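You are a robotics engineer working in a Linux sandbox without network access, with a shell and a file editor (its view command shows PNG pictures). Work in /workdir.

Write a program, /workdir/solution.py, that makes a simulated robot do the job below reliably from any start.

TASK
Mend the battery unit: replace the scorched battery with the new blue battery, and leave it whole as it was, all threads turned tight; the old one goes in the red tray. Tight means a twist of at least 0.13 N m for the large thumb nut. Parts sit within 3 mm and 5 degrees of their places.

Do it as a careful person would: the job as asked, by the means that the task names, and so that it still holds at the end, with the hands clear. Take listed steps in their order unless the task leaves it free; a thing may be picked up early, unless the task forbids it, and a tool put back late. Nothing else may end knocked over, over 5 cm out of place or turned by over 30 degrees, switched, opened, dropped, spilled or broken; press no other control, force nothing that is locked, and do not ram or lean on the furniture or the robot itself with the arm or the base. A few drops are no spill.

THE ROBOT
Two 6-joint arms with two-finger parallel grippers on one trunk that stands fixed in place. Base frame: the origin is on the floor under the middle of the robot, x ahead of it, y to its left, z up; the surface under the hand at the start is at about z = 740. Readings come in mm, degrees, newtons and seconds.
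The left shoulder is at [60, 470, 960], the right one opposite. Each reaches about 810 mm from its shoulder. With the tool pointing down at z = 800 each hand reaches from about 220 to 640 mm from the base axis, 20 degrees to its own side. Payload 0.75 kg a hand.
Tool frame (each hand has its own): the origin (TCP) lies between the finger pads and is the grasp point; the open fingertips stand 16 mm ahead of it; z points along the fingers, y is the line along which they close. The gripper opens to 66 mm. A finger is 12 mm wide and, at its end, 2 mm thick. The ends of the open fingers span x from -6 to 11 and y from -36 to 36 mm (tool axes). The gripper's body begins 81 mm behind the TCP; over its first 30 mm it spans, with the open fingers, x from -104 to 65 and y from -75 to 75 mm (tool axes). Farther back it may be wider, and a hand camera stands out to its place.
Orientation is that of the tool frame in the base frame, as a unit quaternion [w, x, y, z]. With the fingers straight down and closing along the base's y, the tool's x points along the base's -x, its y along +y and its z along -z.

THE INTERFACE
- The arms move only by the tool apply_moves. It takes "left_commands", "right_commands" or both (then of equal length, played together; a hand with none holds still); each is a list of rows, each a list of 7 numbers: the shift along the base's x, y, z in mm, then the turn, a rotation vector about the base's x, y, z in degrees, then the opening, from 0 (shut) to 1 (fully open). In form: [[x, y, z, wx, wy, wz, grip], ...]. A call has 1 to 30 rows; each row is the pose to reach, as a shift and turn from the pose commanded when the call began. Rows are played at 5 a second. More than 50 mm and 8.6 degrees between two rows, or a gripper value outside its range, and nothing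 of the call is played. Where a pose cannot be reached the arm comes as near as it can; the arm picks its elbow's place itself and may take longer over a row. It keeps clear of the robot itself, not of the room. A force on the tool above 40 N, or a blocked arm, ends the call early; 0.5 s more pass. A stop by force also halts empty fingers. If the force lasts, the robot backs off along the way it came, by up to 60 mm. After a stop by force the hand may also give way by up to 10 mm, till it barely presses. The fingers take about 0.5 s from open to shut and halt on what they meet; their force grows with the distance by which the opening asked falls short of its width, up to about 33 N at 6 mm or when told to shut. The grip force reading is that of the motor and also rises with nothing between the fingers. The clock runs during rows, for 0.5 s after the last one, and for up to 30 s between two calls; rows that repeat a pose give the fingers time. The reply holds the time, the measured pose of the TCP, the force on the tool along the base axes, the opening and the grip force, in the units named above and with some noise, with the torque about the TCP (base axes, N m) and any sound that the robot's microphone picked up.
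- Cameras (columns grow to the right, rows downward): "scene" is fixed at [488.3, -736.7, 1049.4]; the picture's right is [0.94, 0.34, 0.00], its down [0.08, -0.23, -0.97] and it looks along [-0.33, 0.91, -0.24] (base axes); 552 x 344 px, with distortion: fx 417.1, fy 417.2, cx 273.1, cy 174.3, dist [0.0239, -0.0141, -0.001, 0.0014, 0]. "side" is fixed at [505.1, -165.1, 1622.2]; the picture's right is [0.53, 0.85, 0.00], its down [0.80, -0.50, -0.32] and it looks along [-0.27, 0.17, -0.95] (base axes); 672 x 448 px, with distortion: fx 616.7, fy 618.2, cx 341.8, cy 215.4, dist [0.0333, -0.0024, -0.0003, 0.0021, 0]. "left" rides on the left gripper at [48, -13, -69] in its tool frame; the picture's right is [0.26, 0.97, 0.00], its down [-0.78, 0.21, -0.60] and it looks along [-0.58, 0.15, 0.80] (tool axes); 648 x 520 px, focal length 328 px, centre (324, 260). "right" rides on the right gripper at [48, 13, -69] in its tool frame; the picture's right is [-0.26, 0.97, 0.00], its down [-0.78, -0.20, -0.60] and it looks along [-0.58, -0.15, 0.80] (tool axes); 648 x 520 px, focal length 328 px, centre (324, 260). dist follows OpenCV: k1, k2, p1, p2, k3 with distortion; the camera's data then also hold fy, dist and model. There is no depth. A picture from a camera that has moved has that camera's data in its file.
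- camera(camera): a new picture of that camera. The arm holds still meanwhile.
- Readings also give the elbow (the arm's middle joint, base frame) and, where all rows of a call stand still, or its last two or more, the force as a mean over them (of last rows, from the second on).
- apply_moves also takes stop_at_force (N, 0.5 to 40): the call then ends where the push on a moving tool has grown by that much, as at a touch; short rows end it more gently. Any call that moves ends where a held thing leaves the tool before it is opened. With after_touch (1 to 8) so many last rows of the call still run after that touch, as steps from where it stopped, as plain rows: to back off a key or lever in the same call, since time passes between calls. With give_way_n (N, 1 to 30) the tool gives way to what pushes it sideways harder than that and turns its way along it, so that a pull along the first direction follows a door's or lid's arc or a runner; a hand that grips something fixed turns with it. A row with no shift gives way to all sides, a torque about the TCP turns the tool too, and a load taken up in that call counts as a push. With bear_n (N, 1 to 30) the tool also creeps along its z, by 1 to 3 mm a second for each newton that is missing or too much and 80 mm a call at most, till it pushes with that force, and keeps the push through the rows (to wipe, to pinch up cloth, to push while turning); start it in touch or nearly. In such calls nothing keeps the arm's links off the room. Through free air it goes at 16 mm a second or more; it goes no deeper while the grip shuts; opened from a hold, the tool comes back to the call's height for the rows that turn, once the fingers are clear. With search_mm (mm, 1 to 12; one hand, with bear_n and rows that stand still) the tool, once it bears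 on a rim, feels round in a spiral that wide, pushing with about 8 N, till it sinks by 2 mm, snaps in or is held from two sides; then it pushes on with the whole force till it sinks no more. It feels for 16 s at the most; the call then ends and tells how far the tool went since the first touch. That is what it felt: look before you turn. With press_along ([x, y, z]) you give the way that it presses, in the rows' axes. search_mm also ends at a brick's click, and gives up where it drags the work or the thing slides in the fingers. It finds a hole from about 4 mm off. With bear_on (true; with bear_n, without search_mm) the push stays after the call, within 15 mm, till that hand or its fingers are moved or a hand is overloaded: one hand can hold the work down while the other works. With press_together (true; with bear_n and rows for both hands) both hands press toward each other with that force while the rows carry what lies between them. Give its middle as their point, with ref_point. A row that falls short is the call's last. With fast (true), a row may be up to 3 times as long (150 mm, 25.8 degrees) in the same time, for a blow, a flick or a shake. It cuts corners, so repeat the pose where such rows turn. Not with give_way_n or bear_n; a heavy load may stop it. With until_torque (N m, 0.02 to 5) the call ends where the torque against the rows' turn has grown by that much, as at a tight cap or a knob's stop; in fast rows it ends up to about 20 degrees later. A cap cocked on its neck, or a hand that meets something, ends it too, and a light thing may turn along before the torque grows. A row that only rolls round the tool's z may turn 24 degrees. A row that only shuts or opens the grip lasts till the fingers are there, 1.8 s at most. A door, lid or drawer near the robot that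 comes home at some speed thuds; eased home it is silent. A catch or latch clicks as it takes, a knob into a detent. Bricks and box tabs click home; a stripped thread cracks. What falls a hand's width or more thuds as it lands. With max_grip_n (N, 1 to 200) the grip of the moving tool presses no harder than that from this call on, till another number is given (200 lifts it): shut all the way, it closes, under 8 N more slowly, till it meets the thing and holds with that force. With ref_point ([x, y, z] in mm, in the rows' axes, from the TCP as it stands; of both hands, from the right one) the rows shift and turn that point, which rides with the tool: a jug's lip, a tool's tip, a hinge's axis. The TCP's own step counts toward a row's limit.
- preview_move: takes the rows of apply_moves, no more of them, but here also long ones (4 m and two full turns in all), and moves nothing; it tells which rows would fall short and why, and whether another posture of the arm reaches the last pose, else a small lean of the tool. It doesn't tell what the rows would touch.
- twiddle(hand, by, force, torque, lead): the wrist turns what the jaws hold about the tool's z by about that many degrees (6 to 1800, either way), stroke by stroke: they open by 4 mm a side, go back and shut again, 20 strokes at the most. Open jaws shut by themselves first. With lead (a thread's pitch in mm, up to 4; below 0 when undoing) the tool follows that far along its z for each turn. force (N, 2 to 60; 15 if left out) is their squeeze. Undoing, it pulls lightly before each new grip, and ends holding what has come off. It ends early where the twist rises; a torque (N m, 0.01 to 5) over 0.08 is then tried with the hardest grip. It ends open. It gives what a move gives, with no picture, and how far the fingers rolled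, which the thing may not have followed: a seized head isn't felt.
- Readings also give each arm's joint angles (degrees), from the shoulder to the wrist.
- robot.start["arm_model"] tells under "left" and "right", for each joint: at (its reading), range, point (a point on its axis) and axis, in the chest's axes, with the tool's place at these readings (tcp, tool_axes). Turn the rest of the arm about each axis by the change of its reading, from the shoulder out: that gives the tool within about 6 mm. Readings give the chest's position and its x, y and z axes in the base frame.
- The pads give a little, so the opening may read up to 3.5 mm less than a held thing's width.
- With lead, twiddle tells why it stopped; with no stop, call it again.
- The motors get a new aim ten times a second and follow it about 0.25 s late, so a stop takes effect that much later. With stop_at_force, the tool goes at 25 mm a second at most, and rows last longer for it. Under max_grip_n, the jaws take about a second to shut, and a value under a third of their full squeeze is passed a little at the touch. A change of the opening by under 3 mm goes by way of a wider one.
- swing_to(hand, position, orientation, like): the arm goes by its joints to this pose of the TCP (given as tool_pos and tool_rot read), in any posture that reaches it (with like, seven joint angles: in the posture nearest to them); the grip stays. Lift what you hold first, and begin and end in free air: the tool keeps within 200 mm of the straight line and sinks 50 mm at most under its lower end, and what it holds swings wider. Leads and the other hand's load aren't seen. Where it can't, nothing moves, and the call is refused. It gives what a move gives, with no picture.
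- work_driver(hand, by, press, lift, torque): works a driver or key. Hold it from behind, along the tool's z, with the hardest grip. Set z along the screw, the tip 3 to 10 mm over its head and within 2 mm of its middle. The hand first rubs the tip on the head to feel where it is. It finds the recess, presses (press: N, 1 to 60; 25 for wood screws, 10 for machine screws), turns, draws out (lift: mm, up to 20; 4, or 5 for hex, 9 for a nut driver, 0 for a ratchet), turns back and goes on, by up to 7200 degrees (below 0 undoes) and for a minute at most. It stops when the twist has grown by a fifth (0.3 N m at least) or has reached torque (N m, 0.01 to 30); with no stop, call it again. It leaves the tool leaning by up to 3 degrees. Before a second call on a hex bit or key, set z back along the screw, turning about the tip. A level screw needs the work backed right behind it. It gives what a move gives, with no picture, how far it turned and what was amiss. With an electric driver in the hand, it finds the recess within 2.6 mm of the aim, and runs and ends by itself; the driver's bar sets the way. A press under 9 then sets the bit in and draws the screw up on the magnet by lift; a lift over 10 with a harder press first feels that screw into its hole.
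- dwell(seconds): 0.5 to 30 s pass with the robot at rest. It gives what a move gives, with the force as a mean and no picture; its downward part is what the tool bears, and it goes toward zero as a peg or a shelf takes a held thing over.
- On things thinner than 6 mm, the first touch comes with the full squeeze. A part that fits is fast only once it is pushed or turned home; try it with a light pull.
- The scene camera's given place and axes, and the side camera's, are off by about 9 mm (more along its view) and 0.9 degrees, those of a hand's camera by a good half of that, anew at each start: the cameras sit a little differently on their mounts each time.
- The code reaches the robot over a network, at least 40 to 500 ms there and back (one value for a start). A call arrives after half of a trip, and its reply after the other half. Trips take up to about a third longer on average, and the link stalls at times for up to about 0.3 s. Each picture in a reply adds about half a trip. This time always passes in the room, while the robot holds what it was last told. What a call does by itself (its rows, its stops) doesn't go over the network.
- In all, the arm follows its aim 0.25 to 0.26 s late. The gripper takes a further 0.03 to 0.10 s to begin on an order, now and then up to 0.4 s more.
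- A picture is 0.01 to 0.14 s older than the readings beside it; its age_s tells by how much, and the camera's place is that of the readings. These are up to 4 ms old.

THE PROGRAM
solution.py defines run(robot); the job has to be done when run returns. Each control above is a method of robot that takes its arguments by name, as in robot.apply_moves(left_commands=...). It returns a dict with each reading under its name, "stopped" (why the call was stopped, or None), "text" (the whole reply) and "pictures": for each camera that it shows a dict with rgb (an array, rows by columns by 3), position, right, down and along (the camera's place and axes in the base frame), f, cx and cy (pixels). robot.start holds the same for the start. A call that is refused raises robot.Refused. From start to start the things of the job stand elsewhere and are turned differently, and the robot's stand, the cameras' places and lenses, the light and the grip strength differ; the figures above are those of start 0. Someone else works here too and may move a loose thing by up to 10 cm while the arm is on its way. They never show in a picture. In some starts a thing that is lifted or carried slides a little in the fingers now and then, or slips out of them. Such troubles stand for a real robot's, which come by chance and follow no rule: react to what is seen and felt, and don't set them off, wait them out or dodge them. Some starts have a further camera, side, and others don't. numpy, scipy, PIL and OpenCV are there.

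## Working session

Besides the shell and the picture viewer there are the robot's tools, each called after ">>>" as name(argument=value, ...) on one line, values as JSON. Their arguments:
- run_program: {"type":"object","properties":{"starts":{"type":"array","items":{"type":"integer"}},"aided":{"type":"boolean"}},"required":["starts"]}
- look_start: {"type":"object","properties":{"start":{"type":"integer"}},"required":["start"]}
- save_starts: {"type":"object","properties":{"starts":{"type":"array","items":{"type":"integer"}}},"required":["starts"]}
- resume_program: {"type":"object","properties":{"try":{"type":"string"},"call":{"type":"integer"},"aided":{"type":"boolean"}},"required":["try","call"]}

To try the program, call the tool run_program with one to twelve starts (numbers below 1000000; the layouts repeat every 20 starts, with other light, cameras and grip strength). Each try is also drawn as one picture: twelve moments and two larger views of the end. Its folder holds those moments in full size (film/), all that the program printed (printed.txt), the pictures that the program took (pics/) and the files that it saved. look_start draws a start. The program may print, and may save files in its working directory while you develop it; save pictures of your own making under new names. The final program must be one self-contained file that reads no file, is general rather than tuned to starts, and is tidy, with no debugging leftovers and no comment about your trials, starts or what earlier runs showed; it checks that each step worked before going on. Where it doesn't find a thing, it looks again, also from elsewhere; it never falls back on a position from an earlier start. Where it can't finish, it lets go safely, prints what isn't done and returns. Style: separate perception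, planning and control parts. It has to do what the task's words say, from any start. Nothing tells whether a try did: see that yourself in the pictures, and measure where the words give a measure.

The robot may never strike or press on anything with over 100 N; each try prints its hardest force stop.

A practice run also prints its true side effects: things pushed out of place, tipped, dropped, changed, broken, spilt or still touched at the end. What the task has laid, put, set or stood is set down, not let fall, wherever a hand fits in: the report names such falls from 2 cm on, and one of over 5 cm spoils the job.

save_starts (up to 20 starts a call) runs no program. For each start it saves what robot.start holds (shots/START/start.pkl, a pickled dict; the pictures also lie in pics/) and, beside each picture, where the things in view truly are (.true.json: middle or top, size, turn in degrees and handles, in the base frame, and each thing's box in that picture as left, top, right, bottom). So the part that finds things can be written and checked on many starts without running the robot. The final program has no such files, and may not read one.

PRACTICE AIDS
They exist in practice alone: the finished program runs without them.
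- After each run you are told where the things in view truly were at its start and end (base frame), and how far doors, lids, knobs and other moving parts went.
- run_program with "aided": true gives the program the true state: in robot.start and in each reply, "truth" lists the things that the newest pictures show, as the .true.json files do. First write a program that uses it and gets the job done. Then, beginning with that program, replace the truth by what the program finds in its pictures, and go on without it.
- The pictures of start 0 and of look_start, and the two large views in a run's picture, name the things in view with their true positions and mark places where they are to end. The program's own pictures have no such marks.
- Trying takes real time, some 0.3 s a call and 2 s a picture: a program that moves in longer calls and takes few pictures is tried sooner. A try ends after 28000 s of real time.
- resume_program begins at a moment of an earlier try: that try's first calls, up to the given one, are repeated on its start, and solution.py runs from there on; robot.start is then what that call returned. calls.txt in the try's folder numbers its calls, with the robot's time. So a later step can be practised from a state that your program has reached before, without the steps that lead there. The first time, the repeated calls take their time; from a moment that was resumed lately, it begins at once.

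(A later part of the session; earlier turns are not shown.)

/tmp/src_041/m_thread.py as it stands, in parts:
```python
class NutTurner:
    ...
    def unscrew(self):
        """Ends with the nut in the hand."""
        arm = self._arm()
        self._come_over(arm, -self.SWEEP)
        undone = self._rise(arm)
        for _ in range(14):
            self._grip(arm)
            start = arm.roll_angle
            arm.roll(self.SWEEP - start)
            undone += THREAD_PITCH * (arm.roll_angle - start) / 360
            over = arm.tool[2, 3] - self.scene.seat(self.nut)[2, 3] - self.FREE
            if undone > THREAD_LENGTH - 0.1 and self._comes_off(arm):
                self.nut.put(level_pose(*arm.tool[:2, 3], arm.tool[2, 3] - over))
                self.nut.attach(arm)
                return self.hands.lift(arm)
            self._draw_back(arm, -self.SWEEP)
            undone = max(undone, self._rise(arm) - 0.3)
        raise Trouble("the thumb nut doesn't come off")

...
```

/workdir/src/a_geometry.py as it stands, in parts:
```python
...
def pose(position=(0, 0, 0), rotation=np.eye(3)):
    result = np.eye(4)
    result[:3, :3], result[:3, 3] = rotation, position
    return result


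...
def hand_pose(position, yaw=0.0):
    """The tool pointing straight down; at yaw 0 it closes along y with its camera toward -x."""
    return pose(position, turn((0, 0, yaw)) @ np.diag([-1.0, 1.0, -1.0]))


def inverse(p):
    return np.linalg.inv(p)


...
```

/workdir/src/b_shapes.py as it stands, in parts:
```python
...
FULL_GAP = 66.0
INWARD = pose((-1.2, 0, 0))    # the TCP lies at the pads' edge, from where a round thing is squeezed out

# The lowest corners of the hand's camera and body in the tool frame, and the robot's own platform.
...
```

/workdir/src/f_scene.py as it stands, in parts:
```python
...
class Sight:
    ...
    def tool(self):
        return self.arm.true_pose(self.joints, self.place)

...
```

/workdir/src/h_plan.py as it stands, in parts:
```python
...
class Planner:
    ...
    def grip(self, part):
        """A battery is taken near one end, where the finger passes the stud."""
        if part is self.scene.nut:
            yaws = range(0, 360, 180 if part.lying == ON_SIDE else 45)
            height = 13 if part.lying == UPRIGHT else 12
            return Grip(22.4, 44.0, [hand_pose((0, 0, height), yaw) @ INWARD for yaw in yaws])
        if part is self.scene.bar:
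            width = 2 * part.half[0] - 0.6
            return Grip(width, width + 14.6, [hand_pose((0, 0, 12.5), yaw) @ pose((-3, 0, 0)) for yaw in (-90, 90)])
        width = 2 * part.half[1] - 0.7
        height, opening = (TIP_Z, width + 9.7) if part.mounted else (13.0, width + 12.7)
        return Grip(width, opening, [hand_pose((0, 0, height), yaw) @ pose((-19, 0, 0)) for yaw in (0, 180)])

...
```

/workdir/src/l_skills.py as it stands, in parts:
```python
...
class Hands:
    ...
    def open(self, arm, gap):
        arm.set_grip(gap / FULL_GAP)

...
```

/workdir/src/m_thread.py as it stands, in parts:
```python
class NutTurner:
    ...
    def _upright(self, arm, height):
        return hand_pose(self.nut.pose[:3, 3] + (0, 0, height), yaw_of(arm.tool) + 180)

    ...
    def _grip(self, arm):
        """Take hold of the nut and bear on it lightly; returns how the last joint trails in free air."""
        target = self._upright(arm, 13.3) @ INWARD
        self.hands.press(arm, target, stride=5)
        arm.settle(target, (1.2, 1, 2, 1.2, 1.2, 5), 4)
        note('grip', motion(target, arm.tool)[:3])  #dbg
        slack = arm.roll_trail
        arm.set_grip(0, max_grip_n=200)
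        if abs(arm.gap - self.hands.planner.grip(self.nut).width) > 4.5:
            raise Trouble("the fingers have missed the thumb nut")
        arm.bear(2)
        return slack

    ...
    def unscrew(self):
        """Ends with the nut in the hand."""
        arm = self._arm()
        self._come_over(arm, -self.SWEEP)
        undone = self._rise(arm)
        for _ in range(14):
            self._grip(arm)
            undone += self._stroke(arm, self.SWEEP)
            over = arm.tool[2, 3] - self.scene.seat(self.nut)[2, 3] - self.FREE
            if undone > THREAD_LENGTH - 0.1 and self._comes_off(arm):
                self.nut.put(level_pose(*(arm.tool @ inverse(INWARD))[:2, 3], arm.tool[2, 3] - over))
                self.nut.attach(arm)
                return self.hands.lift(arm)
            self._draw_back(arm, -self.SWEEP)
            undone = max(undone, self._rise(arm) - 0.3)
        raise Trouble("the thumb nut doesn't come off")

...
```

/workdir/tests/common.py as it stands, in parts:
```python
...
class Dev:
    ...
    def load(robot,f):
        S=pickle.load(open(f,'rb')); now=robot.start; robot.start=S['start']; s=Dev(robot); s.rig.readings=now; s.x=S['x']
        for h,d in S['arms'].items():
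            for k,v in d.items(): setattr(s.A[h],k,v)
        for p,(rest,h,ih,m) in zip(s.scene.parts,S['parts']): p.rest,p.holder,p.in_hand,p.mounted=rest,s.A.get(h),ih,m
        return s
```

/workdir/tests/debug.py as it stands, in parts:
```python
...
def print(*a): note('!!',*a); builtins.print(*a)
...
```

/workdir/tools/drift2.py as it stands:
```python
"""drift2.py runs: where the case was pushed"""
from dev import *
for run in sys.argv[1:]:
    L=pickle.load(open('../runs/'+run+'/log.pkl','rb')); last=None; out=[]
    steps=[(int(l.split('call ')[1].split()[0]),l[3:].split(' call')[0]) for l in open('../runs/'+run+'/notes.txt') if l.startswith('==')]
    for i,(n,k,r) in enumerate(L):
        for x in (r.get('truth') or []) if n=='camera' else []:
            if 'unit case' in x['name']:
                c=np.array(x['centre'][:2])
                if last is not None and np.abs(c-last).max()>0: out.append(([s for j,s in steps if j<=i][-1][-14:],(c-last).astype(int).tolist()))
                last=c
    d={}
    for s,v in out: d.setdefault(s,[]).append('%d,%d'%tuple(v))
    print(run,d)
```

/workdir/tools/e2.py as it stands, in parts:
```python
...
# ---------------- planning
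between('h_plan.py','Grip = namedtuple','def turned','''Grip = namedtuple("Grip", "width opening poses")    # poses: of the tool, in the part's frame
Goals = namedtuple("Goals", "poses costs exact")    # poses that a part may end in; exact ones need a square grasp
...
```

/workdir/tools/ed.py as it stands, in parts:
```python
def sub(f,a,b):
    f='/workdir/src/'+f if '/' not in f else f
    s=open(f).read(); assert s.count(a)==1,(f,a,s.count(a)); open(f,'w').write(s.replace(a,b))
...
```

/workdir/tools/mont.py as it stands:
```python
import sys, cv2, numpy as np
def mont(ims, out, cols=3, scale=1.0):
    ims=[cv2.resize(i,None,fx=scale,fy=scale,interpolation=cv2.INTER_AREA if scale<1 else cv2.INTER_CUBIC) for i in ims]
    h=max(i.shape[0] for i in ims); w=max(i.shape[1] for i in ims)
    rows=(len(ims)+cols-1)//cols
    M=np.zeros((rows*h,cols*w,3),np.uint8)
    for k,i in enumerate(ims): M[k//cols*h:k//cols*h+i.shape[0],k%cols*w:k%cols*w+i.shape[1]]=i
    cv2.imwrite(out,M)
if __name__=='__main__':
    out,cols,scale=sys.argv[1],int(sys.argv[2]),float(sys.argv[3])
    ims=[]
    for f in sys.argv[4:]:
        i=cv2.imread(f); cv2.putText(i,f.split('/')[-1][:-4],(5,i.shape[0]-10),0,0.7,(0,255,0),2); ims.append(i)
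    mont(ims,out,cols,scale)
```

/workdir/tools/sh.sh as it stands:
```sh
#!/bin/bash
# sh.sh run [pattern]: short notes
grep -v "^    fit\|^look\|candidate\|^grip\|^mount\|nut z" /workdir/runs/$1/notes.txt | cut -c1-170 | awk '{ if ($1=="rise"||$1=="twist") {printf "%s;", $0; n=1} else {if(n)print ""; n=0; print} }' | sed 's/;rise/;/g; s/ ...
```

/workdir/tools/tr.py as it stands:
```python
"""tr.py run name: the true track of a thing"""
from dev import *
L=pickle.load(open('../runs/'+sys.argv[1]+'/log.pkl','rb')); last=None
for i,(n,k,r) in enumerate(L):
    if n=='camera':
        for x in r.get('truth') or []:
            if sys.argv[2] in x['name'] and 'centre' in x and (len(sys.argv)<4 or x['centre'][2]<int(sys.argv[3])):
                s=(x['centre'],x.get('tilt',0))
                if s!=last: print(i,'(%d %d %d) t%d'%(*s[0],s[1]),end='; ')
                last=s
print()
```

```bash
cd /workdir/tools; python3 - <<'E'
from dev import *
for run in sorted(glob.glob('../runs/0[2-4]*')):
    if not os.path.exists(run+'/log.pkl') or not os.path.exists(run+'/notes.txt') or 'mended' not in open(run+'/notes.txt').read(): continue
    L=pickle.load(open(run+'/log.pkl','rb'))
    C=[x['centre'][:2] for n,k,r in L if n=='camera' for x in r.get('truth') or [] if 'unit case' in x['name']]
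    if C: print(run[8:],C[0],np.array(C[-1])-C[0],end=' | ')
E
```

```text
021_start0 [415.0, 10.0] [-13.  15.] | 022_start5 [315.0, 10.0] [-6.  6.] | 023_start1 [415.0, 10.0] [-1. 21.] | 023_start19 [415.0, 60.0] [-2.  0.] | 023_start4 [465.0, -40.0] [-8. -3.] | 027_start2 [415.0, 10.0] [-2.  4.] | 027_start3 [365.0, -40.0] [0. 1.] | 027_start7 [365.0, -90.0] [-7. -6.] | 028_start10 [415.0, 10.0] [-1. -1.] | 028_start11 [465.0, -40.0] [-1.  2.] | 028_start12 [315.0, 10.0] [-3.  4.] | 028_start9 [465.0, -40.0] [-4. -2.] | 040_start14 [365.0, -90.0] [-1.  0.] | 040_start15 [315.0, 10.0] [0. 1.] | 041_start13 [365.0, 10.0] [-1.  2.] | 041_start16 [315.0, 10.0] [-3.  3.] | 041_start17 [365.0, 60.0] [ 2. -1.] | 041_start18 [415.0, 10.0] [1. 1.] | 041_start6 [365.0, -90.0] [0. 0.] | 043_start21 [415.0, 10.0] [0. 3.] | 046_start24 [465.0, -40.0] [-8. -8.] | 046_start29 [465.0, -40.0] [-3. -1.] | 046_start31 [465.0, -40.0] [-4. -6.] | 046_start8 [365.0, -40.0] [-10.  -9.] | 
```

```bash
cd /workdir/tools; python3 - <<'E'
from ed import *
sub('b_shapes.py','''INWARD = pose((-1.2, 0, 0))    # the TCP lies at the pads' edge, from where a round thing is squeezed out\n''','''INWARD = 1.2    # the TCP lies at the pads' edge, where a round thing is squeezed out; it is held so far in\n''')
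sub('h_plan.py','[hand_pose((0, 0, height), yaw) @ INWARD for yaw in yaws]','[hand_pose((0, 0, height), yaw) @ pose((-INWARD, 0, 0)) for yaw in yaws]')
sub('m_thread.py','self._upright(arm, 13.3) @ INWARD\n','self._upright(arm, 13.3) @ pose((-INWARD / 2, 0, 0))    # any more, and turning would drag the case\n')
sub('m_thread.py','*(arm.tool @ inverse(INWARD))[:2, 3]','*arm.tool[:2, 3]')
E
cd ..; python3 tools/build.py; for r in runs/0[2-4]*; do n=$(grep -c "slipped" $r/printed.txt); [ $n -gt 0 ] && echo -n "$(basename $r):$n "; done; cat tools/slips.py
```

```text
027_start6:1 027_start7:3 028_start12:1 028_start13:1 028_start8:3 029_start8:1 041_start13:1 041_start16:2 041_start8:4 042_start21:2 046_start8:2 """slips.py run...: the calls around each slip and the true state after it"""
import pickle,sys,numpy as np
for run in sys.argv[1:]:
    L=pickle.load(open('/workdir/runs/'+run+'/log.pkl','rb'))
    for i,(n,k,r) in enumerate(L):
        if r.get('stopped') and ('left the tool' in r['stopped'] or 'force' in r['stopped']):
            side='left' if 'left hand' in r['stopped'] else 'right'
            j=i
            while j>0 and not (L[j][1].get('max_grip_n')): j-=1
            print('##',run,i,r['stopped'][:70],'| gripped at call',j,'t',L[j][2].get('time_s'),'pos',L[j][2].get(side+'_tool_pos'),'| stop t',r['time_s'],'pos',r[side+'_tool_pos'])
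            for m in range(j+1,i+1):
                if L[m][0]!='camera': print('     ',m,len(L[m][1].get(side+'_commands',[])),L[m][2]['time_s'],L[m][2][side+'_tool_pos'],L[m][2][side+'_finger_gap'])
            before={}
            for m in range(i,0,-1):
                if L[m][0]=='camera':
                    before={(t['name']):t for t in L[m][2].get('truth') or [] if 'centre' in t}; break
            for m in range(i,min(i+12,len(L))):
                if L[m][0]=='camera':
                    for t in L[m][2].get('truth') or []:
                        if 'centre' in t and any(w in t['name'] for w in('battery','nut','clamp','tray')) and (t.get('tilt') or t['name'] in before and np.abs(np.array(before[t['name']]['centre'])-t['centre']).max()>3): print('   ->',m,t['name'],t['centre'],t['yaw'],'tilt',t.get('tilt'))
                    break
```

>>> run_program(starts=[6,7,8,12,13,16,7,8], aided=true)

```text
start 6: the program ran to its end; ended at 636 s after 361 calls; force stops 0; side effects: none; picture: runs/047_start6/film.png
truly, at the start (base frame, mm): blue battery middle [365.0, -56.0, 763.0], turned -90.0 degrees; blue battery middle [443.0, 124.0, 749.0], turned -147.0 degrees; yellow clamp bar middle [365.0, -90.0, 778.0], turned -90.0 degrees; large thumb nut middle [365.0, -90.0, 789.0], turned -90.0 degrees; scorched battery middle [365.0, -124.0, 763.0], turned -90.0 degrees; red tray top [284.0, -294.0, 744.0], turned -88.0 degrees; red plug middle [401.0, -460.0, 746.0], turned -90.0 degrees; red tray middle [284.0, -294.0, 753.0], turned -88.0 degrees; red lead middle [315.0, -510.0, 743.0]; pencil middle [585.0, -295.0, 744.0], turned 8.0 degrees; red plug middle [401.0, -560.0, 746.0], turned -90.0 degrees; white plug middle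 [400.0, -612.0, 746.0], turned -90.0 degrees; battery unit case middle [365.0, -90.0, 765.0], turned -90.0 degrees; parts bin middle [590.0, -150.0, 802.0], turned -90.0 degrees; yellow plug middle [402.0, -664.0, 746.0], turned -90.0 degrees; insulating tape middle [495.0, -10.0, 749.0], turned -90.0 degrees
truly, at the end (base frame, mm): blue battery middle [365.0, -56.0, 763.0], turned -90.0 degrees; blue battery middle [365.0, -124.0, 763.0], turned -90.0 degrees; yellow clamp bar middle [366.0, -90.0, 778.0], turned -90.0 degrees; large thumb nut middle [365.0, -90.0, 789.0], turned 38.0 degrees; scorched battery middle [286.0, -293.0, 753.0], turned -102.0 degrees; red tray top [284.0, -294.0, 744.0], turned -88.0 degrees; red tray middle [284.0, -294.0, 753.0], turned -88.0 degrees; red plug middle [401.0, -460.0, 746.0], turned -90.0 degrees; red lead middle [315.0, -510.0, 743.0]; cell tester's contact clip middle [515.0, 283.0, 770.0], turned to -0.0 degrees (shut 0.0, open 100.0); tester's TEST key middle [525.0, 257.0, 764.0], slid to -0.0 (shut 0.0, open 2.0); small circuit board middle [500.0, 420.0, 744.0], turned -83.0 degrees; battery unit case middle [365.0, -90.0, 765.0], turned -90.0 degrees; cell tester middle [545.0, 280.0, 754.0], turned -96.0 degrees; rechargeable cell middle [538.0, 375.0, 742.0], turned -66.0 degrees; red plug middle [401.0, -560.0, 746.0], turned -90.0 degrees
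truly, parts that move: cell tester's contact clip turns from 0 (shut) to 100 (open) degrees: -0 at the start, -0 to -0 on the way, -0 at the end; tester's TEST key slides from 0 (shut) to 2 (open) mm: -0 at the start, -0 to -0 on the way, -0 at the end
The thumb nut is tight at about 0.31 N m.
The battery unit is mended.

start 7: the program ran to its end; ended at 767 s after 377 calls; force stops 0; side effects: none; picture: runs/047_start7/film.png
truly, at the start (base frame, mm): blue battery middle [365.0, -56.0, 763.0], turned -90.0 degrees; blue battery middle [395.0, 75.0, 749.0], turned -10.0 degrees; yellow clamp bar middle [365.0, -90.0, 778.0], turned -90.0 degrees; large thumb nut middle [365.0, -90.0, 789.0], turned -90.0 degrees; scorched battery middle [365.0, -124.0, 763.0], turned -90.0 degrees; red tray top [305.0, -258.0, 744.0], turned -115.0 degrees; red plug middle [401.0, -460.0, 746.0], turned -90.0 degrees; red tray middle [305.0, -258.0, 753.0], turned -115.0 degrees; pencil middle [585.0, -295.0, 744.0], turned 8.0 degrees; battery unit case middle [365.0, -90.0, 765.0], turned -90.0 degrees; red lead middle [315.0, -510.0, 743.0]; parts bin middle [590.0, -150.0, 802.0], turned -90.0 degrees; red plug middle [401.0, -560.0, 746.0], turned -90.0 degrees; insulating tape middle [495.0, -10.0, 749.0], turned -90.0 degrees; white plug middle [401.0, -612.0, 746.0], turned -90.0 degrees; used adapter board middle [645.0, -135.0, 748.0], turned -104.0 degrees
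truly, at the end (base frame, mm): blue battery middle [362.0, -70.0, 763.0], turned -97.0 degrees; blue battery middle [353.0, -138.0, 763.0], turned -97.0 degrees; yellow clamp bar middle [357.0, -104.0, 778.0], turned -97.0 degrees; large thumb nut middle [357.0, -104.0, 789.0], turned 30.0 degrees; scorched battery middle [306.0, -257.0, 753.0], turned -116.0 degrees; red tray top [305.0, -257.0, 744.0], turned -115.0 degrees; red tray middle [305.0, -257.0, 753.0], turned -115.0 degrees; red plug middle [401.0, -460.0, 746.0], turned -90.0 degrees; red lead middle [315.0, -510.0, 743.0]; cell tester's contact clip middle [515.0, 283.0, 770.0], turned to -0.0 degrees (shut 0.0, open 100.0); tester's TEST key middle [524.0, 257.0, 764.0], slid to -0.0 (shut 0.0, open 2.0); small circuit board middle [500.0, 420.0, 744.0], turned -83.0 degrees; battery unit case middle [357.0, -104.0, 765.0], turned -97.0 degrees; red plug middle [401.0, -560.0, 746.0], turned -90.0 degrees; cell tester middle [545.0, 280.0, 754.0], turned -96.0 degrees; pencil middle [585.0, -295.0, 744.0], turned 8.0 degrees
truly, parts that move: cell tester's contact clip turns from 0 (shut) to 100 (open) degrees: -0 at the start, -0 to -0 on the way, -0 at the end; tester's TEST key slides from 0 (shut) to 2 (open) mm: -0 at the start, -0 to -0 on the way, -0 at the end; cell charger's contact clip turns from 0 (shut) to 100 (open) degrees: -0 at the start, -0 to -0 on the way, -0 at the end
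Trying to put on the thumb nut: the right arm was stopped on its way.
Trying to turn the thumb nut tight: the wrist was stopped while it turned the thumb nut.
The thumb nut is tight at about 0.36 N m.
The battery unit is mended.

start 8: the program ran to its end; ended at 837 s after 390 calls; force stops 0; side effects: none; picture: runs/047_start8/film.png
truly, at the start (base frame, mm): blue battery middle [365.0, -6.0, 763.0], turned -90.0 degrees; blue battery middle [335.0, 160.0, 749.0], turned -28.0 degrees; yellow clamp bar middle [365.0, -40.0, 778.0], turned -90.0 degrees; large thumb nut middle [365.0, -40.0, 789.0], turned -90.0 degrees; scorched battery middle [365.0, -74.0, 763.0], turned -90.0 degrees; red tray top [331.0, -219.0, 744.0], turned -76.0 degrees; red tray middle [331.0, -219.0, 753.0], turned -76.0 degrees; battery unit case middle [365.0, -40.0, 765.0], turned -90.0 degrees; red plug middle [401.0, -410.0, 746.0], turned -90.0 degrees; parts bin middle [590.0, -100.0, 802.0], turned -90.0 degrees; pencil middle [585.0, -245.0, 744.0], turned 8.0 degrees; red lead middle [315.0, -460.0, 743.0]; insulating tape middle [495.0, 40.0, 749.0], turned -90.0 degrees; red plug middle [401.0, -510.0, 746.0], turned -90.0 degrees; used adapter board middle [645.0, -85.0, 748.0], turned -104.0 degrees; used adapter board middle [678.0, -120.0, 748.0], turned -82.0 degrees
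truly, at the end (base frame, mm): blue battery middle [363.0, -8.0, 763.0], turned -90.0 degrees; blue battery middle [363.0, -75.0, 763.0], turned 90.0 degrees; yellow clamp bar middle [363.0, -41.0, 778.0], turned -90.0 degrees; large thumb nut middle [363.0, -42.0, 789.0], turned -80.0 degrees; scorched battery middle [332.0, -217.0, 753.0], turned -91.0 degrees; red tray top [332.0, -218.0, 744.0], turned -76.0 degrees; red tray middle [332.0, -218.0, 753.0], turned -76.0 degrees; red plug middle [401.0, -410.0, 746.0], turned -90.0 degrees; red lead middle [315.0, -460.0, 743.0]; red plug middle [401.0, -510.0, 746.0], turned -90.0 degrees; cell tester middle [545.0, 330.0, 754.0], turned -96.0 degrees; white plug middle [400.0, -562.0, 746.0], turned -90.0 degrees; battery unit case middle [363.0, -42.0, 765.0], turned -90.0 degrees; pencil middle [585.0, -245.0, 744.0], turned 8.0 degrees; yellow plug middle [402.0, -614.0, 746.0], turned -90.0 degrees; steel parts dish middle [570.0, 150.0, 761.0], turned -90.0 degrees
truly, parts that move: cell tester's contact clip turns from 0 (shut) to 100 (open) degrees: -0 at the start, -0 to -0 on the way, -0 at the end; tester's TEST key slides from 0 (shut) to 2 (open) mm: -0 at the start, -0 to -0 on the way, -0 at the end
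Trying to put on the thumb nut: the thumb nut isn't where it was.
Trying to put on the thumb nut: the thumb nut has slipped out of the fingers.
Trying to put on the thumb nut: the thumb nut has slipped out of the fingers.
The thumb nut is tight at about 0.31 N m.
The battery unit is mended.

start 12: the program ran to its end; ended at 724 s after 391 calls; force stops 0; side effects: none; picture: runs/047_start12/film.png
truly, at the start (base frame, mm): blue battery middle [315.0, 44.0, 763.0], turned -90.0 degrees; blue battery middle [323.0, 245.0, 749.0], turned -114.0 degrees; yellow clamp bar middle [315.0, 10.0, 778.0], turned -90.0 degrees; large thumb nut middle [315.0, 10.0, 789.0], turned -90.0 degrees; scorched battery middle [315.0, -24.0, 763.0], turned -90.0 degrees; red tray top [314.0, -181.0, 744.0], turned -82.0 degrees; red tray middle [314.0, -181.0, 753.0], turned -82.0 degrees; battery unit case middle [315.0, 10.0, 765.0], turned -90.0 degrees; parts bin middle [540.0, -50.0, 802.0], turned -90.0 degrees; insulating tape middle [445.0, 90.0, 749.0], turned -90.0 degrees; pencil middle [535.0, -195.0, 744.0], turned 8.0 degrees; red plug middle [351.0, -360.0, 746.0], turned -90.0 degrees; steel parts dish middle [520.0, 200.0, 761.0], turned -90.0 degrees; used adapter board middle [595.0, -35.0, 748.0], turned -104.0 degrees; red lead middle [265.0, -410.0, 743.0]; used adapter board middle [628.0, -70.0, 748.0], turned -82.0 degrees
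truly, at the end (base frame, mm): blue battery middle [314.0, 45.0, 763.0], turned -91.0 degrees; blue battery middle [314.0, -22.0, 763.0], turned 90.0 degrees; yellow clamp bar middle [315.0, 11.0, 778.0], turned -90.0 degrees; large thumb nut middle [314.0, 12.0, 789.0], turned 70.0 degrees; scorched battery middle [316.0, -179.0, 753.0], turned -98.0 degrees; red tray top [314.0, -181.0, 744.0], turned -82.0 degrees; red plug middle [351.0, -360.0, 746.0], turned -90.0 degrees; red lead middle [265.0, -410.0, 743.0]; red plug middle [351.0, -460.0, 746.0], turned -90.0 degrees; cell tester's contact clip middle [465.0, 383.0, 770.0], turned to -0.0 degrees (shut 0.0, open 100.0); red tray middle [314.0, -181.0, 753.0], turned -82.0 degrees; white plug middle [351.0, -512.0, 746.0], turned -90.0 degrees; cell tester middle [495.0, 380.0, 754.0], turned -96.0 degrees; yellow plug middle [353.0, -564.0, 746.0], turned -90.0 degrees; steel parts dish middle [520.0, 200.0, 761.0], turned -90.0 degrees; small circuit board middle [450.0, 520.0, 744.0], turned -83.0 degrees
truly, parts that move: cell tester's contact clip turns from 0 (shut) to 100 (open) degrees: -0 at the start, -0 to -0 on the way, -0 at the end; tester's TEST key slides from 0 (shut) to 2 (open) mm: -0 at the start, -0 to -0 on the way, -0 at the end; cell charger's contact clip turns from 0 (shut) to 100 (open) degrees: -0 at the start, -0 to -0 on the way, -0 at the end
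Trying to lay the scorched battery in the tray: the scorched battery has slipped out of the fingers.
The thumb nut is tight at about 0.36 N m.
The battery unit is mended.

start 13: the program ran to its end; ended at 624 s after 317 calls; force stops 0; side effects: none; picture: runs/047_start13/film.png
truly, at the start (base frame, mm): blue battery middle [365.0, 44.0, 763.0], turned -90.0 degrees; blue battery middle [261.0, 137.0, 749.0], turned -113.0 degrees; yellow clamp bar middle [365.0, 10.0, 778.0], turned -90.0 degrees; large thumb nut middle [365.0, 10.0, 789.0], turned -90.0 degrees; scorched battery middle [365.0, -24.0, 763.0], turned -90.0 degrees; red tray top [317.0, -153.0, 744.0], turned -103.0 degrees; red tray middle [317.0, -153.0, 753.0], turned -103.0 degrees; battery unit case middle [365.0, 10.0, 765.0], turned -90.0 degrees; red plug middle [401.0, -360.0, 746.0], turned -90.0 degrees; pencil middle [585.0, -195.0, 744.0], turned 8.0 degrees; parts bin middle [590.0, -50.0, 802.0], turned -90.0 degrees; red lead middle [315.0, -410.0, 743.0]; red plug middle [401.0, -460.0, 746.0], turned -90.0 degrees; insulating tape middle [495.0, 90.0, 749.0], turned -90.0 degrees; used adapter board middle [645.0, -35.0, 748.0], turned -104.0 degrees; used adapter board middle [678.0, -70.0, 748.0], turned -82.0 degrees
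truly, at the end (base frame, mm): blue battery middle [366.0, 45.0, 763.0], turned -91.0 degrees; blue battery middle [365.0, -23.0, 763.0], turned 89.0 degrees; yellow clamp bar middle [366.0, 11.0, 778.0], turned -91.0 degrees; large thumb nut middle [365.0, 11.0, 789.0], turned 91.0 degrees; scorched battery middle [319.0, -151.0, 753.0], turned -103.0 degrees; red tray top [317.0, -153.0, 744.0], turned -103.0 degrees; red lead middle [315.0, -410.0, 743.0]; red plug middle [401.0, -360.0, 746.0], turned -90.0 degrees; red plug middle [401.0, -460.0, 746.0], turned -90.0 degrees; red tray middle [317.0, -153.0, 753.0], turned -103.0 degrees; cell tester's contact clip middle [515.0, 383.0, 770.0], turned to -0.0 degrees (shut 0.0, open 100.0); white plug middle [400.0, -512.0, 746.0], turned -90.0 degrees; cell tester middle [545.0, 380.0, 754.0], turned -96.0 degrees; yellow plug middle [402.0, -564.0, 746.0], turned -90.0 degrees; small circuit board middle [500.0, 520.0, 744.0], turned -83.0 degrees; rechargeable cell middle [538.0, 475.0, 742.0], turned -66.0 degrees
truly, parts that move: cell tester's contact clip turns from 0 (shut) to 100 (open) degrees: -0 at the start, -0 to -0 on the way, -0 at the end; tester's TEST key slides from 0 (shut) to 2 (open) mm: -0 at the start, -0 to -0 on the way, -0 at the end
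Trying to put on the thumb nut: the thumb nut has been moved.
The thumb nut is tight at about 0.28 N m.
The battery unit is mended.

start 16: the program ran to its end; ended at 674 s after 369 calls; force stops 0; side effects: none; picture: runs/047_start16/film.png
truly, at the start (base frame, mm): blue battery middle [315.0, 44.0, 763.0], turned -90.0 degrees; blue battery middle [253.0, 198.0, 749.0], turned -156.0 degrees; yellow clamp bar middle [315.0, 10.0, 778.0], turned -90.0 degrees; large thumb nut middle [315.0, 10.0, 789.0], turned -90.0 degrees; scorched battery middle [315.0, -24.0, 763.0], turned -90.0 degrees; red tray top [287.0, -163.0, 744.0], turned -74.0 degrees; battery unit case middle [315.0, 10.0, 765.0], turned -90.0 degrees; insulating tape middle [445.0, 90.0, 749.0], turned -90.0 degrees; red tray middle [287.0, -163.0, 753.0], turned -74.0 degrees; small screw middle [499.0, 179.0, 756.0], turned 70.0 degrees; small screw middle [511.0, 221.0, 756.0], turned -24.0 degrees; steel parts dish middle [520.0, 200.0, 761.0], turned -90.0 degrees; small screw middle [531.0, 190.0, 756.0], turned 23.0 degrees; parts bin middle [540.0, -50.0, 802.0], turned -90.0 degrees; pencil middle [535.0, -195.0, 744.0], turned 8.0 degrees; red plug middle [351.0, -360.0, 746.0], turned -90.0 degrees
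truly, at the end (base frame, mm): blue battery middle [315.0, 46.0, 763.0], turned -91.0 degrees; blue battery middle [314.0, -21.0, 763.0], turned 89.0 degrees; yellow clamp bar middle [314.0, 13.0, 778.0], turned -91.0 degrees; large thumb nut middle [314.0, 13.0, 789.0], turned 90.0 degrees; scorched battery middle [287.0, -161.0, 753.0], turned -89.0 degrees; red tray top [287.0, -163.0, 744.0], turned -74.0 degrees; red plug middle [351.0, -360.0, 746.0], turned -90.0 degrees; red lead middle [265.0, -410.0, 743.0]; red plug middle [351.0, -460.0, 746.0], turned -90.0 degrees; red tray middle [287.0, -163.0, 753.0], turned -74.0 degrees; white plug middle [350.0, -512.0, 746.0], turned -90.0 degrees; small screw middle [511.0, 221.0, 756.0], turned -24.0 degrees; yellow plug middle [352.0, -564.0, 746.0], turned -90.0 degrees; steel parts dish middle [520.0, 200.0, 761.0], turned -90.0 degrees; pencil middle [535.0, -195.0, 744.0], turned 8.0 degrees; insulating tape middle [445.0, 90.0, 749.0], turned -90.0 degrees
truly, parts that move: cell tester's contact clip turns from 0 (shut) to 100 (open) degrees: -0 at the start, -0 to -0 on the way, -0 at the end; tester's TEST key slides from 0 (shut) to 2 (open) mm: -0 at the start, -0 to -0 on the way, -0 at the end
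The thumb nut is tight at about 0.31 N m.
The battery unit is mended.
```

```bash
cd /workdir/tools; ./sh.sh 047_start7 | sed -n '/put on the thumb/,$p' | sed 's/np.float64//g'| cut -c1-260 | head -40; ./sh.sh 047_start13 | sed -n '/put on the thumb/,$p' | sed 's/np.float64//g'| cut -c1-150 | head -8; python3 tr.py 047_start13 nut 760; cat > calls.py <<'E'
"""calls.py run first last: readings"""
from dev import *
L=pickle.load(open('../runs/'+sys.argv[1]+'/log.pkl','rb')); a,b=map(int,sys.argv[2:4]); W=sys.argv[4:] or ['nut','case']
for i,(n,k,r) in enumerate(L[a:b],a):
    if n=='apply_moves':
        s='left' if 'left_commands' in k else 'right'; c=k[s+'_commands']
        print(i,s[0],len(c),np.array(c[-1]).round(1).tolist(),r[s+'_tool_pos'],r[s+'_finger_gap'],'F',r[s+'_wrist_force'],'j6',r[s+'_joint angles'][6],(r['stopped'] or '')[11:60])
    elif n=='camera': print(i,[(x['name'][-4:],x['centre'],x['yaw'],x.get('tilt',0)) for x in r['truth'] if any(w in x['name'] for w in W) and 'centre' in x])
E
```

```text
== put on the thumb nut call 199 t 414.10
fetch thumb nut 0 right False 27 roll 109.00 tilt 0.00
    nut 0 0.99 [ 424.57 -290.57  746.  ] 0.00 [0.]
   identify thumb nut [(0, (0.99), [425.0, -291.0, 746.0])]
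    nut 0 0.98 [ 424.67 -290.61  746.  ] 0.00 [0.]
   identify thumb nut [(0, (0.98), [425.0, -291.0, 746.0])]
at thumb nut [ 0.57 -0.57 -0.16 -0.19 -0.01 -0.05]
in hand [-1.65  0.03 12.39] [ 0.03 -0.01] 21.30
stopped right hand out of reach, approached as far as the arm can 21.30
!! Trying to put on the thumb nut: the right arm was stopped on its way.
call 213
in hand [-1.77 -0.21 12.39] [ 0.02 -0.  ] 21.30
park thumb nut [-90. -20.   6.] -108.79 142.62
down thumb nut -0.39 -0.42
    nut 0 1.01 [ 270.93 -106.94  746.  ] 0.00 [0.]
   identify thumb nut [(0, (1.01), [271.0, -107.0, 746.0])]
== put on the thumb nut call 225 t 486.30
fetch thumb nut 0 right False 4 roll -33.00 tilt 0.00
    nut 0 1.14 [ 270.17 -106.77  746.  ] 0.00 [0.]
   identify thumb nut [(0, (1.14), [270.0, -107.0, 746.0])]
    nut 0 1.03 [ 270.14 -106.8   746.  ] 0.00 [0.]
   identify thumb nut [(0, (1.03), [270.0, -107.0, 746.0])]
at thumb nut [ 0.29  0.35 -0.24  0.2  -0.36 -0.08]
in hand [ 0.86 -0.11 13.29] [-0.64 -0.15] 21.30
line up [-0.51 -0.4  -0.69  0.47 -0.5  -0.07]
on stud [-1.99 -1.5   4.25]
pull 0.64
== turn the thumb nut tight call 253 t 551.90
rise 4.51; 4.03; 3.30; 2.54; 1.78; 136 0.10 0.11 22.80; 130 0.10 0.10 22.80; 124 0.08 0.08 22.80; 118 0.06 0.10 22.80; 103 0.06 0.06 22.80; 43 0.08 0.08 22.80; 36 0.01 0.01 22.80; 1.05; 136 0.06 0.10 22.80; 121 0.08 0.08 22.80; 115 0.03 0.03 22.80; 85 0.09 0.0
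!! Trying to turn the thumb nut tight: the wrist was stopped while it turned the thumb nut.
call 354
== turn the thumb nut tight call 355 t 719.50
rise 0.50; 137 0.31 0.37 21.30; 131 0.36 0.51 21.70; 0.09;
!! The thumb nut is tight at about 0.36 N m.
!! The battery unit is mended.
== put on the thumb nut call 193 t 398.60
fetch thumb nut 0 left False 1 roll -42.00 tilt 0.00
    nut 0 0.09 [353.49 139.83 746.  ] 0.00 [0.]
   identify thumb nut []
    nut 0 0.09 [353.49 139.83 746.  ] 0.00 [0.]
    nut 0 1.22 [288.63 161.01 746.  ] 0.00 [0.]
    nut 0 0.03 [384.48  95.48 750.38] 25.00 [ 0. 24. 43.]
    nut 0 0.17 [337.42  84.09 774.38] 25.00 [24. 33. 43.]
99 (358 150 746) t0; 195 (290 161 746) t0; 
```

```bash
cd /workdir/tools; python3 calls.py 047_start7 208 216; python3 calls.py 047_start7 236 254;  python3 calls.py 047_start7 340 377; grep "^twist\|^rise" ../runs/047_start7/notes.txt | tail -16 | tr '\n' ';'; python3 drift2.py 047_start7; python3 - <<'E'
import pickle
L=pickle.load(open('../runs/047_start7/log.pkl','rb')); r=L[213][2]; print({k:v for k,v in r.items() if 'reach' in k or k in('right_joint angles',)}); print(L[212][2].get('right_joint angles'),L[211][2].get('right_joint angles')); print(L[0][2]['arm_model']['right']['range'])
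E
```

```text
208 [(' nut', [431.0, -287.0, 783.0], -69.0, 1), ('case', [365.0, -90.0, 765.0], -90.0, 0)]
209 r 30 [-2.5, -0.1, 11.3, 11.2, 10.2, -172.1, 0.0] [431.2, -285.2, 816.6] 21.3 F [-6.7, -3.6, 0.0] j6 63.8 
210 r 30 [-0.6, 4.4, -4.3, 2.0, 2.5, -47.2, 0.0] [431.5, -279.7, 814.7] 21.3 F [-3.6, -2.4, 1.7] j6 112.7 
211 r 30 [-3.3, 10.1, -12.1, -7.9, -8.1, 179.6, 0.0] [428.4, -270.3, 802.0] 21.3 F [-2.0, -1.4, 2.2] j6 -66.4 
212 r 30 [-65.2, 185.3, 16.8, -2.6, -5.1, 113.9, 0.0] [425.5, -262.5, 794.6] 21.3 F [-4.1, -2.4, 2.3] j6 -175.1 
213 r 1 [0.0, 0.0, 0.0, 0.0, 0.0, 0.0, 0.0] [425.5, -262.5, 794.5] 21.3 F [-4.5, -2.8, 1.5] j6 -175.1 
214 r 10 [2.3, 1.4, 22.0, 0.5, -0.8, 0.0, 0.0] [424.1, -262.2, 804.9] 21.3 F [0.1, 0.4, -6.9] j6 -175.4 
215 r 7 [-6.2, -2.8, -29.1, -1.2, 2.1, 0.3, 0.0] [422.8, -262.9, 789.3] 21.3 F [0.5, 0.7, 3.6] j6 -175.2 
236 r 30 [-3.2, -3.2, 10.4, -4.9, -13.6, 169.3, 0.0] [271.8, -94.7, 816.8] 21.3 F [-3.8, -8.4, -0.3] j6 -138.0 
237 r 12 [87.9, 8.8, 0.5, -0.2, -0.9, 11.9, 0.0] [356.5, -85.5, 814.7] 21.3 F [-7.1, -9.1, 1.1] j6 -157.3 
238 [(' nut', [361.0, -92.0, 801.0], 95.0, 2), ('case', [365.0, -90.0, 765.0], -90.0, 0)]
239 r 7 [4.1, 4.1, 13.0, 1.9, -1.2, -0.6, 0.0] [360.0, -83.9, 818.4] 21.3 F [0.8, 0.5, -2.8] j6 -157.3 
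240 r 5 [-1.5, -2.0, -13.5, -1.0, 0.7, 0.1, 0.0] [361.4, -83.1, 815.9] 21.3 F [-4.7, -5.1, 1.8] j6 -157.3 
241 r 5 [-0.5, 0.1, 2.2, 0.1, 0.1, 0.0, 0.0] [361.5, -82.9, 816.0] 21.3 F [-4.2, -5.5, -0.4] j6 -157.3 
242 r 5 [-0.6, -0.1, -0.0, -0.0, 0.2, 0.0, 0.0] [361.5, -82.6, 816.1] 21.3 F [-3.6, -4.6, -0.1] j6 -157.3 
243 r 5 [-0.6, -0.3, -0.0, -0.1, 0.2, 0.0, 0.0] [361.4, -82.6, 816.0] 21.3 F [4.1, 5.0, -0.2] j6 -157.3 
244 [(' nut', [366.0, -89.0, 802.0], 95.0, 1), ('case', [365.0, -90.0, 765.0], -90.0, 0)]
245 r 5 [-0.2, -0.4, -2.0, -0.2, 0.1, 0.1, 0.0] [360.9, -83.2, 815.8] 21.3 F [-5.0, -6.7, 0.4] j6 -157.5 
246 r 11 [-0.3, -1.8, -16.0, -0.4, -0.0, -0.4, 0.0] [359.4, -84.1, 807.2] 21.3 F [-0.4, -1.2, 15.0] j6 -157.4 
247 r 3 [-1.0, 2.2, 7.3, -0.2, 0.4, 0.4, 0.0] [359.1, -84.2, 807.4] 21.3 F [-7.9, -8.8, 0.4] j6 -157.3 
248 r 16 [0.0, -0.0, -0.0, 0.3, -2.2, 37.6, 0.0] [360.0, -84.6, 806.6] 21.3 F [-2.3, -3.6, -0.1] j6 164.8 
249 r 5 [4.6, 4.6, 18.5, 1.3, -1.7, 0.4, 0.0] [358.7, -86.5, 807.1] 21.3 F [-3.0, -3.7, -13.9] j6 165.2 
250 r 3 [-4.6, -7.1, -15.7, -2.3, 1.2, 0.0, 0.0] [358.3, -87.5, 806.5] 21.3 F [-5.1, -6.0, -4.5] j6 165.6 
251 r 1 [0.0, 0.0, 0.0, 0.0, 0.0, 0.0, 0.7] [358.6, -87.7, 806.6] 44.1 F [-1.2, -2.0, -0.9] j6 165.6 
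252 r 5 [2.9, 3.4, 20.6, 2.8, -1.6, -0.2, 0.7] [360.2, -83.5, 821.5] 44.1 F [5.6, 8.0, -4.2] j6 165.4 
253 r 17 [-0.0, 0.0, 0.0, 0.8, 2.7, -29.5, 0.7] [361.4, -85.0, 824.3] 44.1 F [-1.8, -2.7, -1.4] j6 -165.0 
340 r 2 [0.0, 0.0, 0.0, 0.4, 1.2, -14.9, 0.0] [357.5, -90.5, 805.4] 22.8 F [-3.5, -4.4, 4.3] j6 -33.7 
341 r 2 [0.0, -0.0, 0.0, 0.4, 1.2, -14.9, 0.0] [357.0, -90.1, 805.0] 22.8 F [0.0, 0.2, 6.8] j6 -18.4 
342 r 2 [0.0, -0.0, -0.0, 0.4, 1.2, -14.9, 0.0] [356.9, -90.1, 805.0] 22.8 F [-1.1, -0.2, 5.3] j6 -3.5 
343 r 2 [0.0, -0.0, -0.0, 0.4, 1.2, -14.9, 0.0] [356.6, -89.8, 804.9] 22.8 F [0.6, -0.4, 5.9] j6 11.7 
344 r 2 [0.0, -0.0, -0.0, 0.4, 1.2, -14.9, 0.0] [356.4, -89.7, 805.1] 22.8 F [-4.2, -4.5, 1.7] j6 26.7 
345 r 2 [0.0, -0.0, -0.0, 0.4, 1.2, -14.9, 0.0] [356.3, -89.5, 805.0] 22.8 F [0.2, 1.1, 3.3] j6 42.1 
346 r 2 [0.0, -0.0, -0.0, 0.4, 1.2, -14.9, 0.0] [356.3, -89.3, 805.0] 22.8 F [0.6, 0.8, 4.8] j6 56.8 
347 r 2 [-0.0, -0.0, -0.0, 0.4, 1.2, -14.9, 0.0] [356.2, -89.2, 805.0] 22.8 F [0.2, 0.5, 1.0] j6 71.3 
348 r 2 [-0.0, -0.0, -0.0, 0.4, 1.2, -14.9, 0.0] [355.2, -88.4, 804.9] 21.7 F [-3.7, -2.7, -0.1] j6 87.6 
349 r 2 [-0.0, -0.0, -0.0, 0.4, 1.2, -14.9, 0.0] [355.0, -87.5, 805.1] 21.3 F [-4.9, -4.0, 0.5] j6 101.4 
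350 r 2 [-0.0, -0.0, -0.0, 0.4, 1.2, -14.9, 0.0] [355.0, -87.7, 805.2] 21.3 F [-4.0, -3.7, -0.4] j6 116.3 
351 r 2 [-0.0, -0.0, -0.0, 0.4, 1.2, -14.9, 0.0] [354.9, -88.0, 805.2] 21.7 F [-5.7, -6.1, 1.0] j6 130.9 
352 r 2 [-0.0, -0.0, -0.0, 0.2, 0.5, -6.0, 0.0] [355.0, -87.1, 805.5] 21.3 F [-5.9, -6.8, 0.0] j6 137.3 
353 r 2 [-0.0, -0.0, -0.0, 0.4, 1.2, -14.9, 0.0] [356.2, -84.9, 806.8] 17.1 F [-3.8, -3.6, -0.2] j6 153.3 
354 r 2 [-0.0, 0.0, -0.0, 0.4, 1.2, -14.9, 0.0] [354.8, -81.5, 807.6] 0.0 F [-3.2, -3.3, -0.3] j6 168.3 row 2 (right hand): the held thing left the tool;
355 r 1 [0.0, 0.0, 0.0, 0.0, 0.0, 0.0, 0.6] [355.3, -81.7, 807.6] 41.6 F [1.3, 0.9, 0.2] j6 168.3 
356 r 30 [-0.3, -6.2, 73.1, -5.2, -13.5, 160.6, 0.7] [354.4, -86.0, 874.2] 43.8 F [4.5, 6.2, -4.0] j6 7.0 
357 r 30 [0.6, -4.8, -34.5, -3.8, -11.4, 154.2, 0.7] [356.3, -90.2, 853.2] 43.8 F [1.6, 1.8, 3.8] j6 -148.5 
358 r 2 [0.0, 0.0, 0.0, 0.0, 0.0, 0.0, 0.7] [356.2, -90.3, 852.8] 43.8 F [1.4, 1.3, 4.8] j6 -148.5 
359 [(' nut', [357.0, -104.0, 789.0], 35.0, 0), ('case', [357.0, -104.0, 765.0], -97.0, 0)]
360 r 8 [-3.5, -7.0, -36.2, -0.2, -0.3, -0.2, 0.7] [351.6, -97.5, 814.7] 43.8 F [1.6, 3.2, 4.5] j6 -149.0 
361 r 2 [0.0, -0.0, -0.0, -0.3, -1.0, 16.0, 0.7] [352.6, -98.5, 814.4] 43.8 F [-1.9, -2.5, 3.0] j6 -164.5 
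362 [(' nut', [357.0, -104.0, 789.0], 35.0, 0), ('case', [357.0, -104.0, 765.0], -97.0, 0)]
363 r 8 [-0.2, 0.5, -14.1, 0.1, 0.1, -0.2, 0.7] [352.8, -98.7, 800.5] 43.8 F [2.7, 2.7, 3.7] j6 -164.5 
364 r 5 [2.5, 4.1, 15.5, 1.6, -1.0, -0.1, 0.7] [352.2, -97.9, 802.4] 43.8 F [5.1, 5.3, -5.5] j6 -164.6 
365 r 1 [0.0, 0.0, 0.0, 0.0, 0.0, 0.0, 0.0] [352.1, -97.9, 803.1] 22.8 F [6.0, 7.2, -1.5] j6 -164.8 
366 r 3 [-1.4, -2.0, -9.8, -0.8, 0.7, 0.2, 0.0] [352.2, -97.9, 802.9] 22.8 F [-0.6, -2.5, 2.6] j6 -164.9 
367 r 2 [-0.0, 0.0, 0.0, 0.3, 1.2, -15.0, 0.0] [351.9, -97.7, 802.9] 22.0 F [-2.1, -2.2, 1.5] j6 -150.2 
368 r 2 [-0.0, 0.0, 0.0, 0.3, 1.2, -15.0, 0.0] [352.3, -97.3, 803.0] 21.3 F [-0.3, -1.2, 1.2] j6 -137.1 
369 r 2 [-0.0, 0.0, 0.0, 0.1, 0.5, -6.0, 0.0] [352.8, -97.1, 803.0] 21.7 F [3.3, 3.5, 4.3] j6 -131.4 
370 r 2 [0.0, -0.0, -0.0, -0.0, -0.2, 2.1, 0.0] [352.8, -97.1, 803.0] 21.7 F [0.5, 1.3, 3.1] j6 -131.2 
371 r 1 [0.0, 0.0, 0.0, 0.0, 0.0, 0.0, 0.7] [352.7, -97.1, 803.0] 43.8 F [1.4, 1.4, 1.0] j6 -131.2 
372 r 5 [2.9, 2.0, 23.0, 0.6, -1.0, 0.4, 0.7] [352.9, -97.0, 815.8] 43.8 F [0.8, 2.0, -6.0] j6 -131.2 
373 r 2 [0.0, 0.0, 0.0, 0.0, 0.0, 0.0, 0.7] [353.0, -97.7, 816.9] 43.8 F [-2.4, -1.3, -5.1] j6 -131.3 
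374 [(' nut', [357.0, -104.0, 789.0], 30.0, 0), ('case', [357.0, -104.0, 765.0], -97.0, 0)]
375 r 30 [-52.9, -203.6, 159.6, 7.5, 12.5, -158.0, 0.7] [306.3, -295.0, 985.9] 43.8 F [7.5, 4.9, 0.0] j6 11.1 
376 r 6 [-7.4, -29.2, 15.3, 1.2, 1.4, -23.5, 0.7] [298.4, -323.7, 1003.0] 43.8 F [4.6, 2.6, -0.7] j6 31.1 
twist 118 0.06 0.10 22.80;twist 103 0.06 0.06 22.80;twist 43 0.08 0.08 22.80;twist 36 0.01 0.01 22.80;rise 1.05;twist 136 0.06 0.10 22.80;twist 121 0.08 0.08 22.80;twist 115 0.03 0.03 22.80;twist 85 0.09 0.09 22.80;twist 79 0.05 0.05 22.80;twist -131 0.11 0.29 21.70;twist -137 0.05 0.21 21.30;rise 0.50;twist 137 0.31 0.37 21.30;twist 131 0.36 0.51 21.70;rise 0.09;047_start7 {'humb nut tight': ['-2,-4', '0,-1', '-1,0', '0,-1', '-5,-8']}
{'right_joint angles': [29.2, 27.6, 0.0, 105.3, 1.1, 44.6, -175.1]}
[29.2, 27.6, 0.0, 105.3, 1.1, 44.6, -175.1] [27.9, 26.5, 0.0, 105.4, 1.7, 45.5, -66.4]
[[-175.0, 175.0], [-104.0, 70.0], [0.0, 0.0], [2.0, 178.0], [-175.0, 175.0], [-105.0, 126.0], [-175.0, 175.0]]
```

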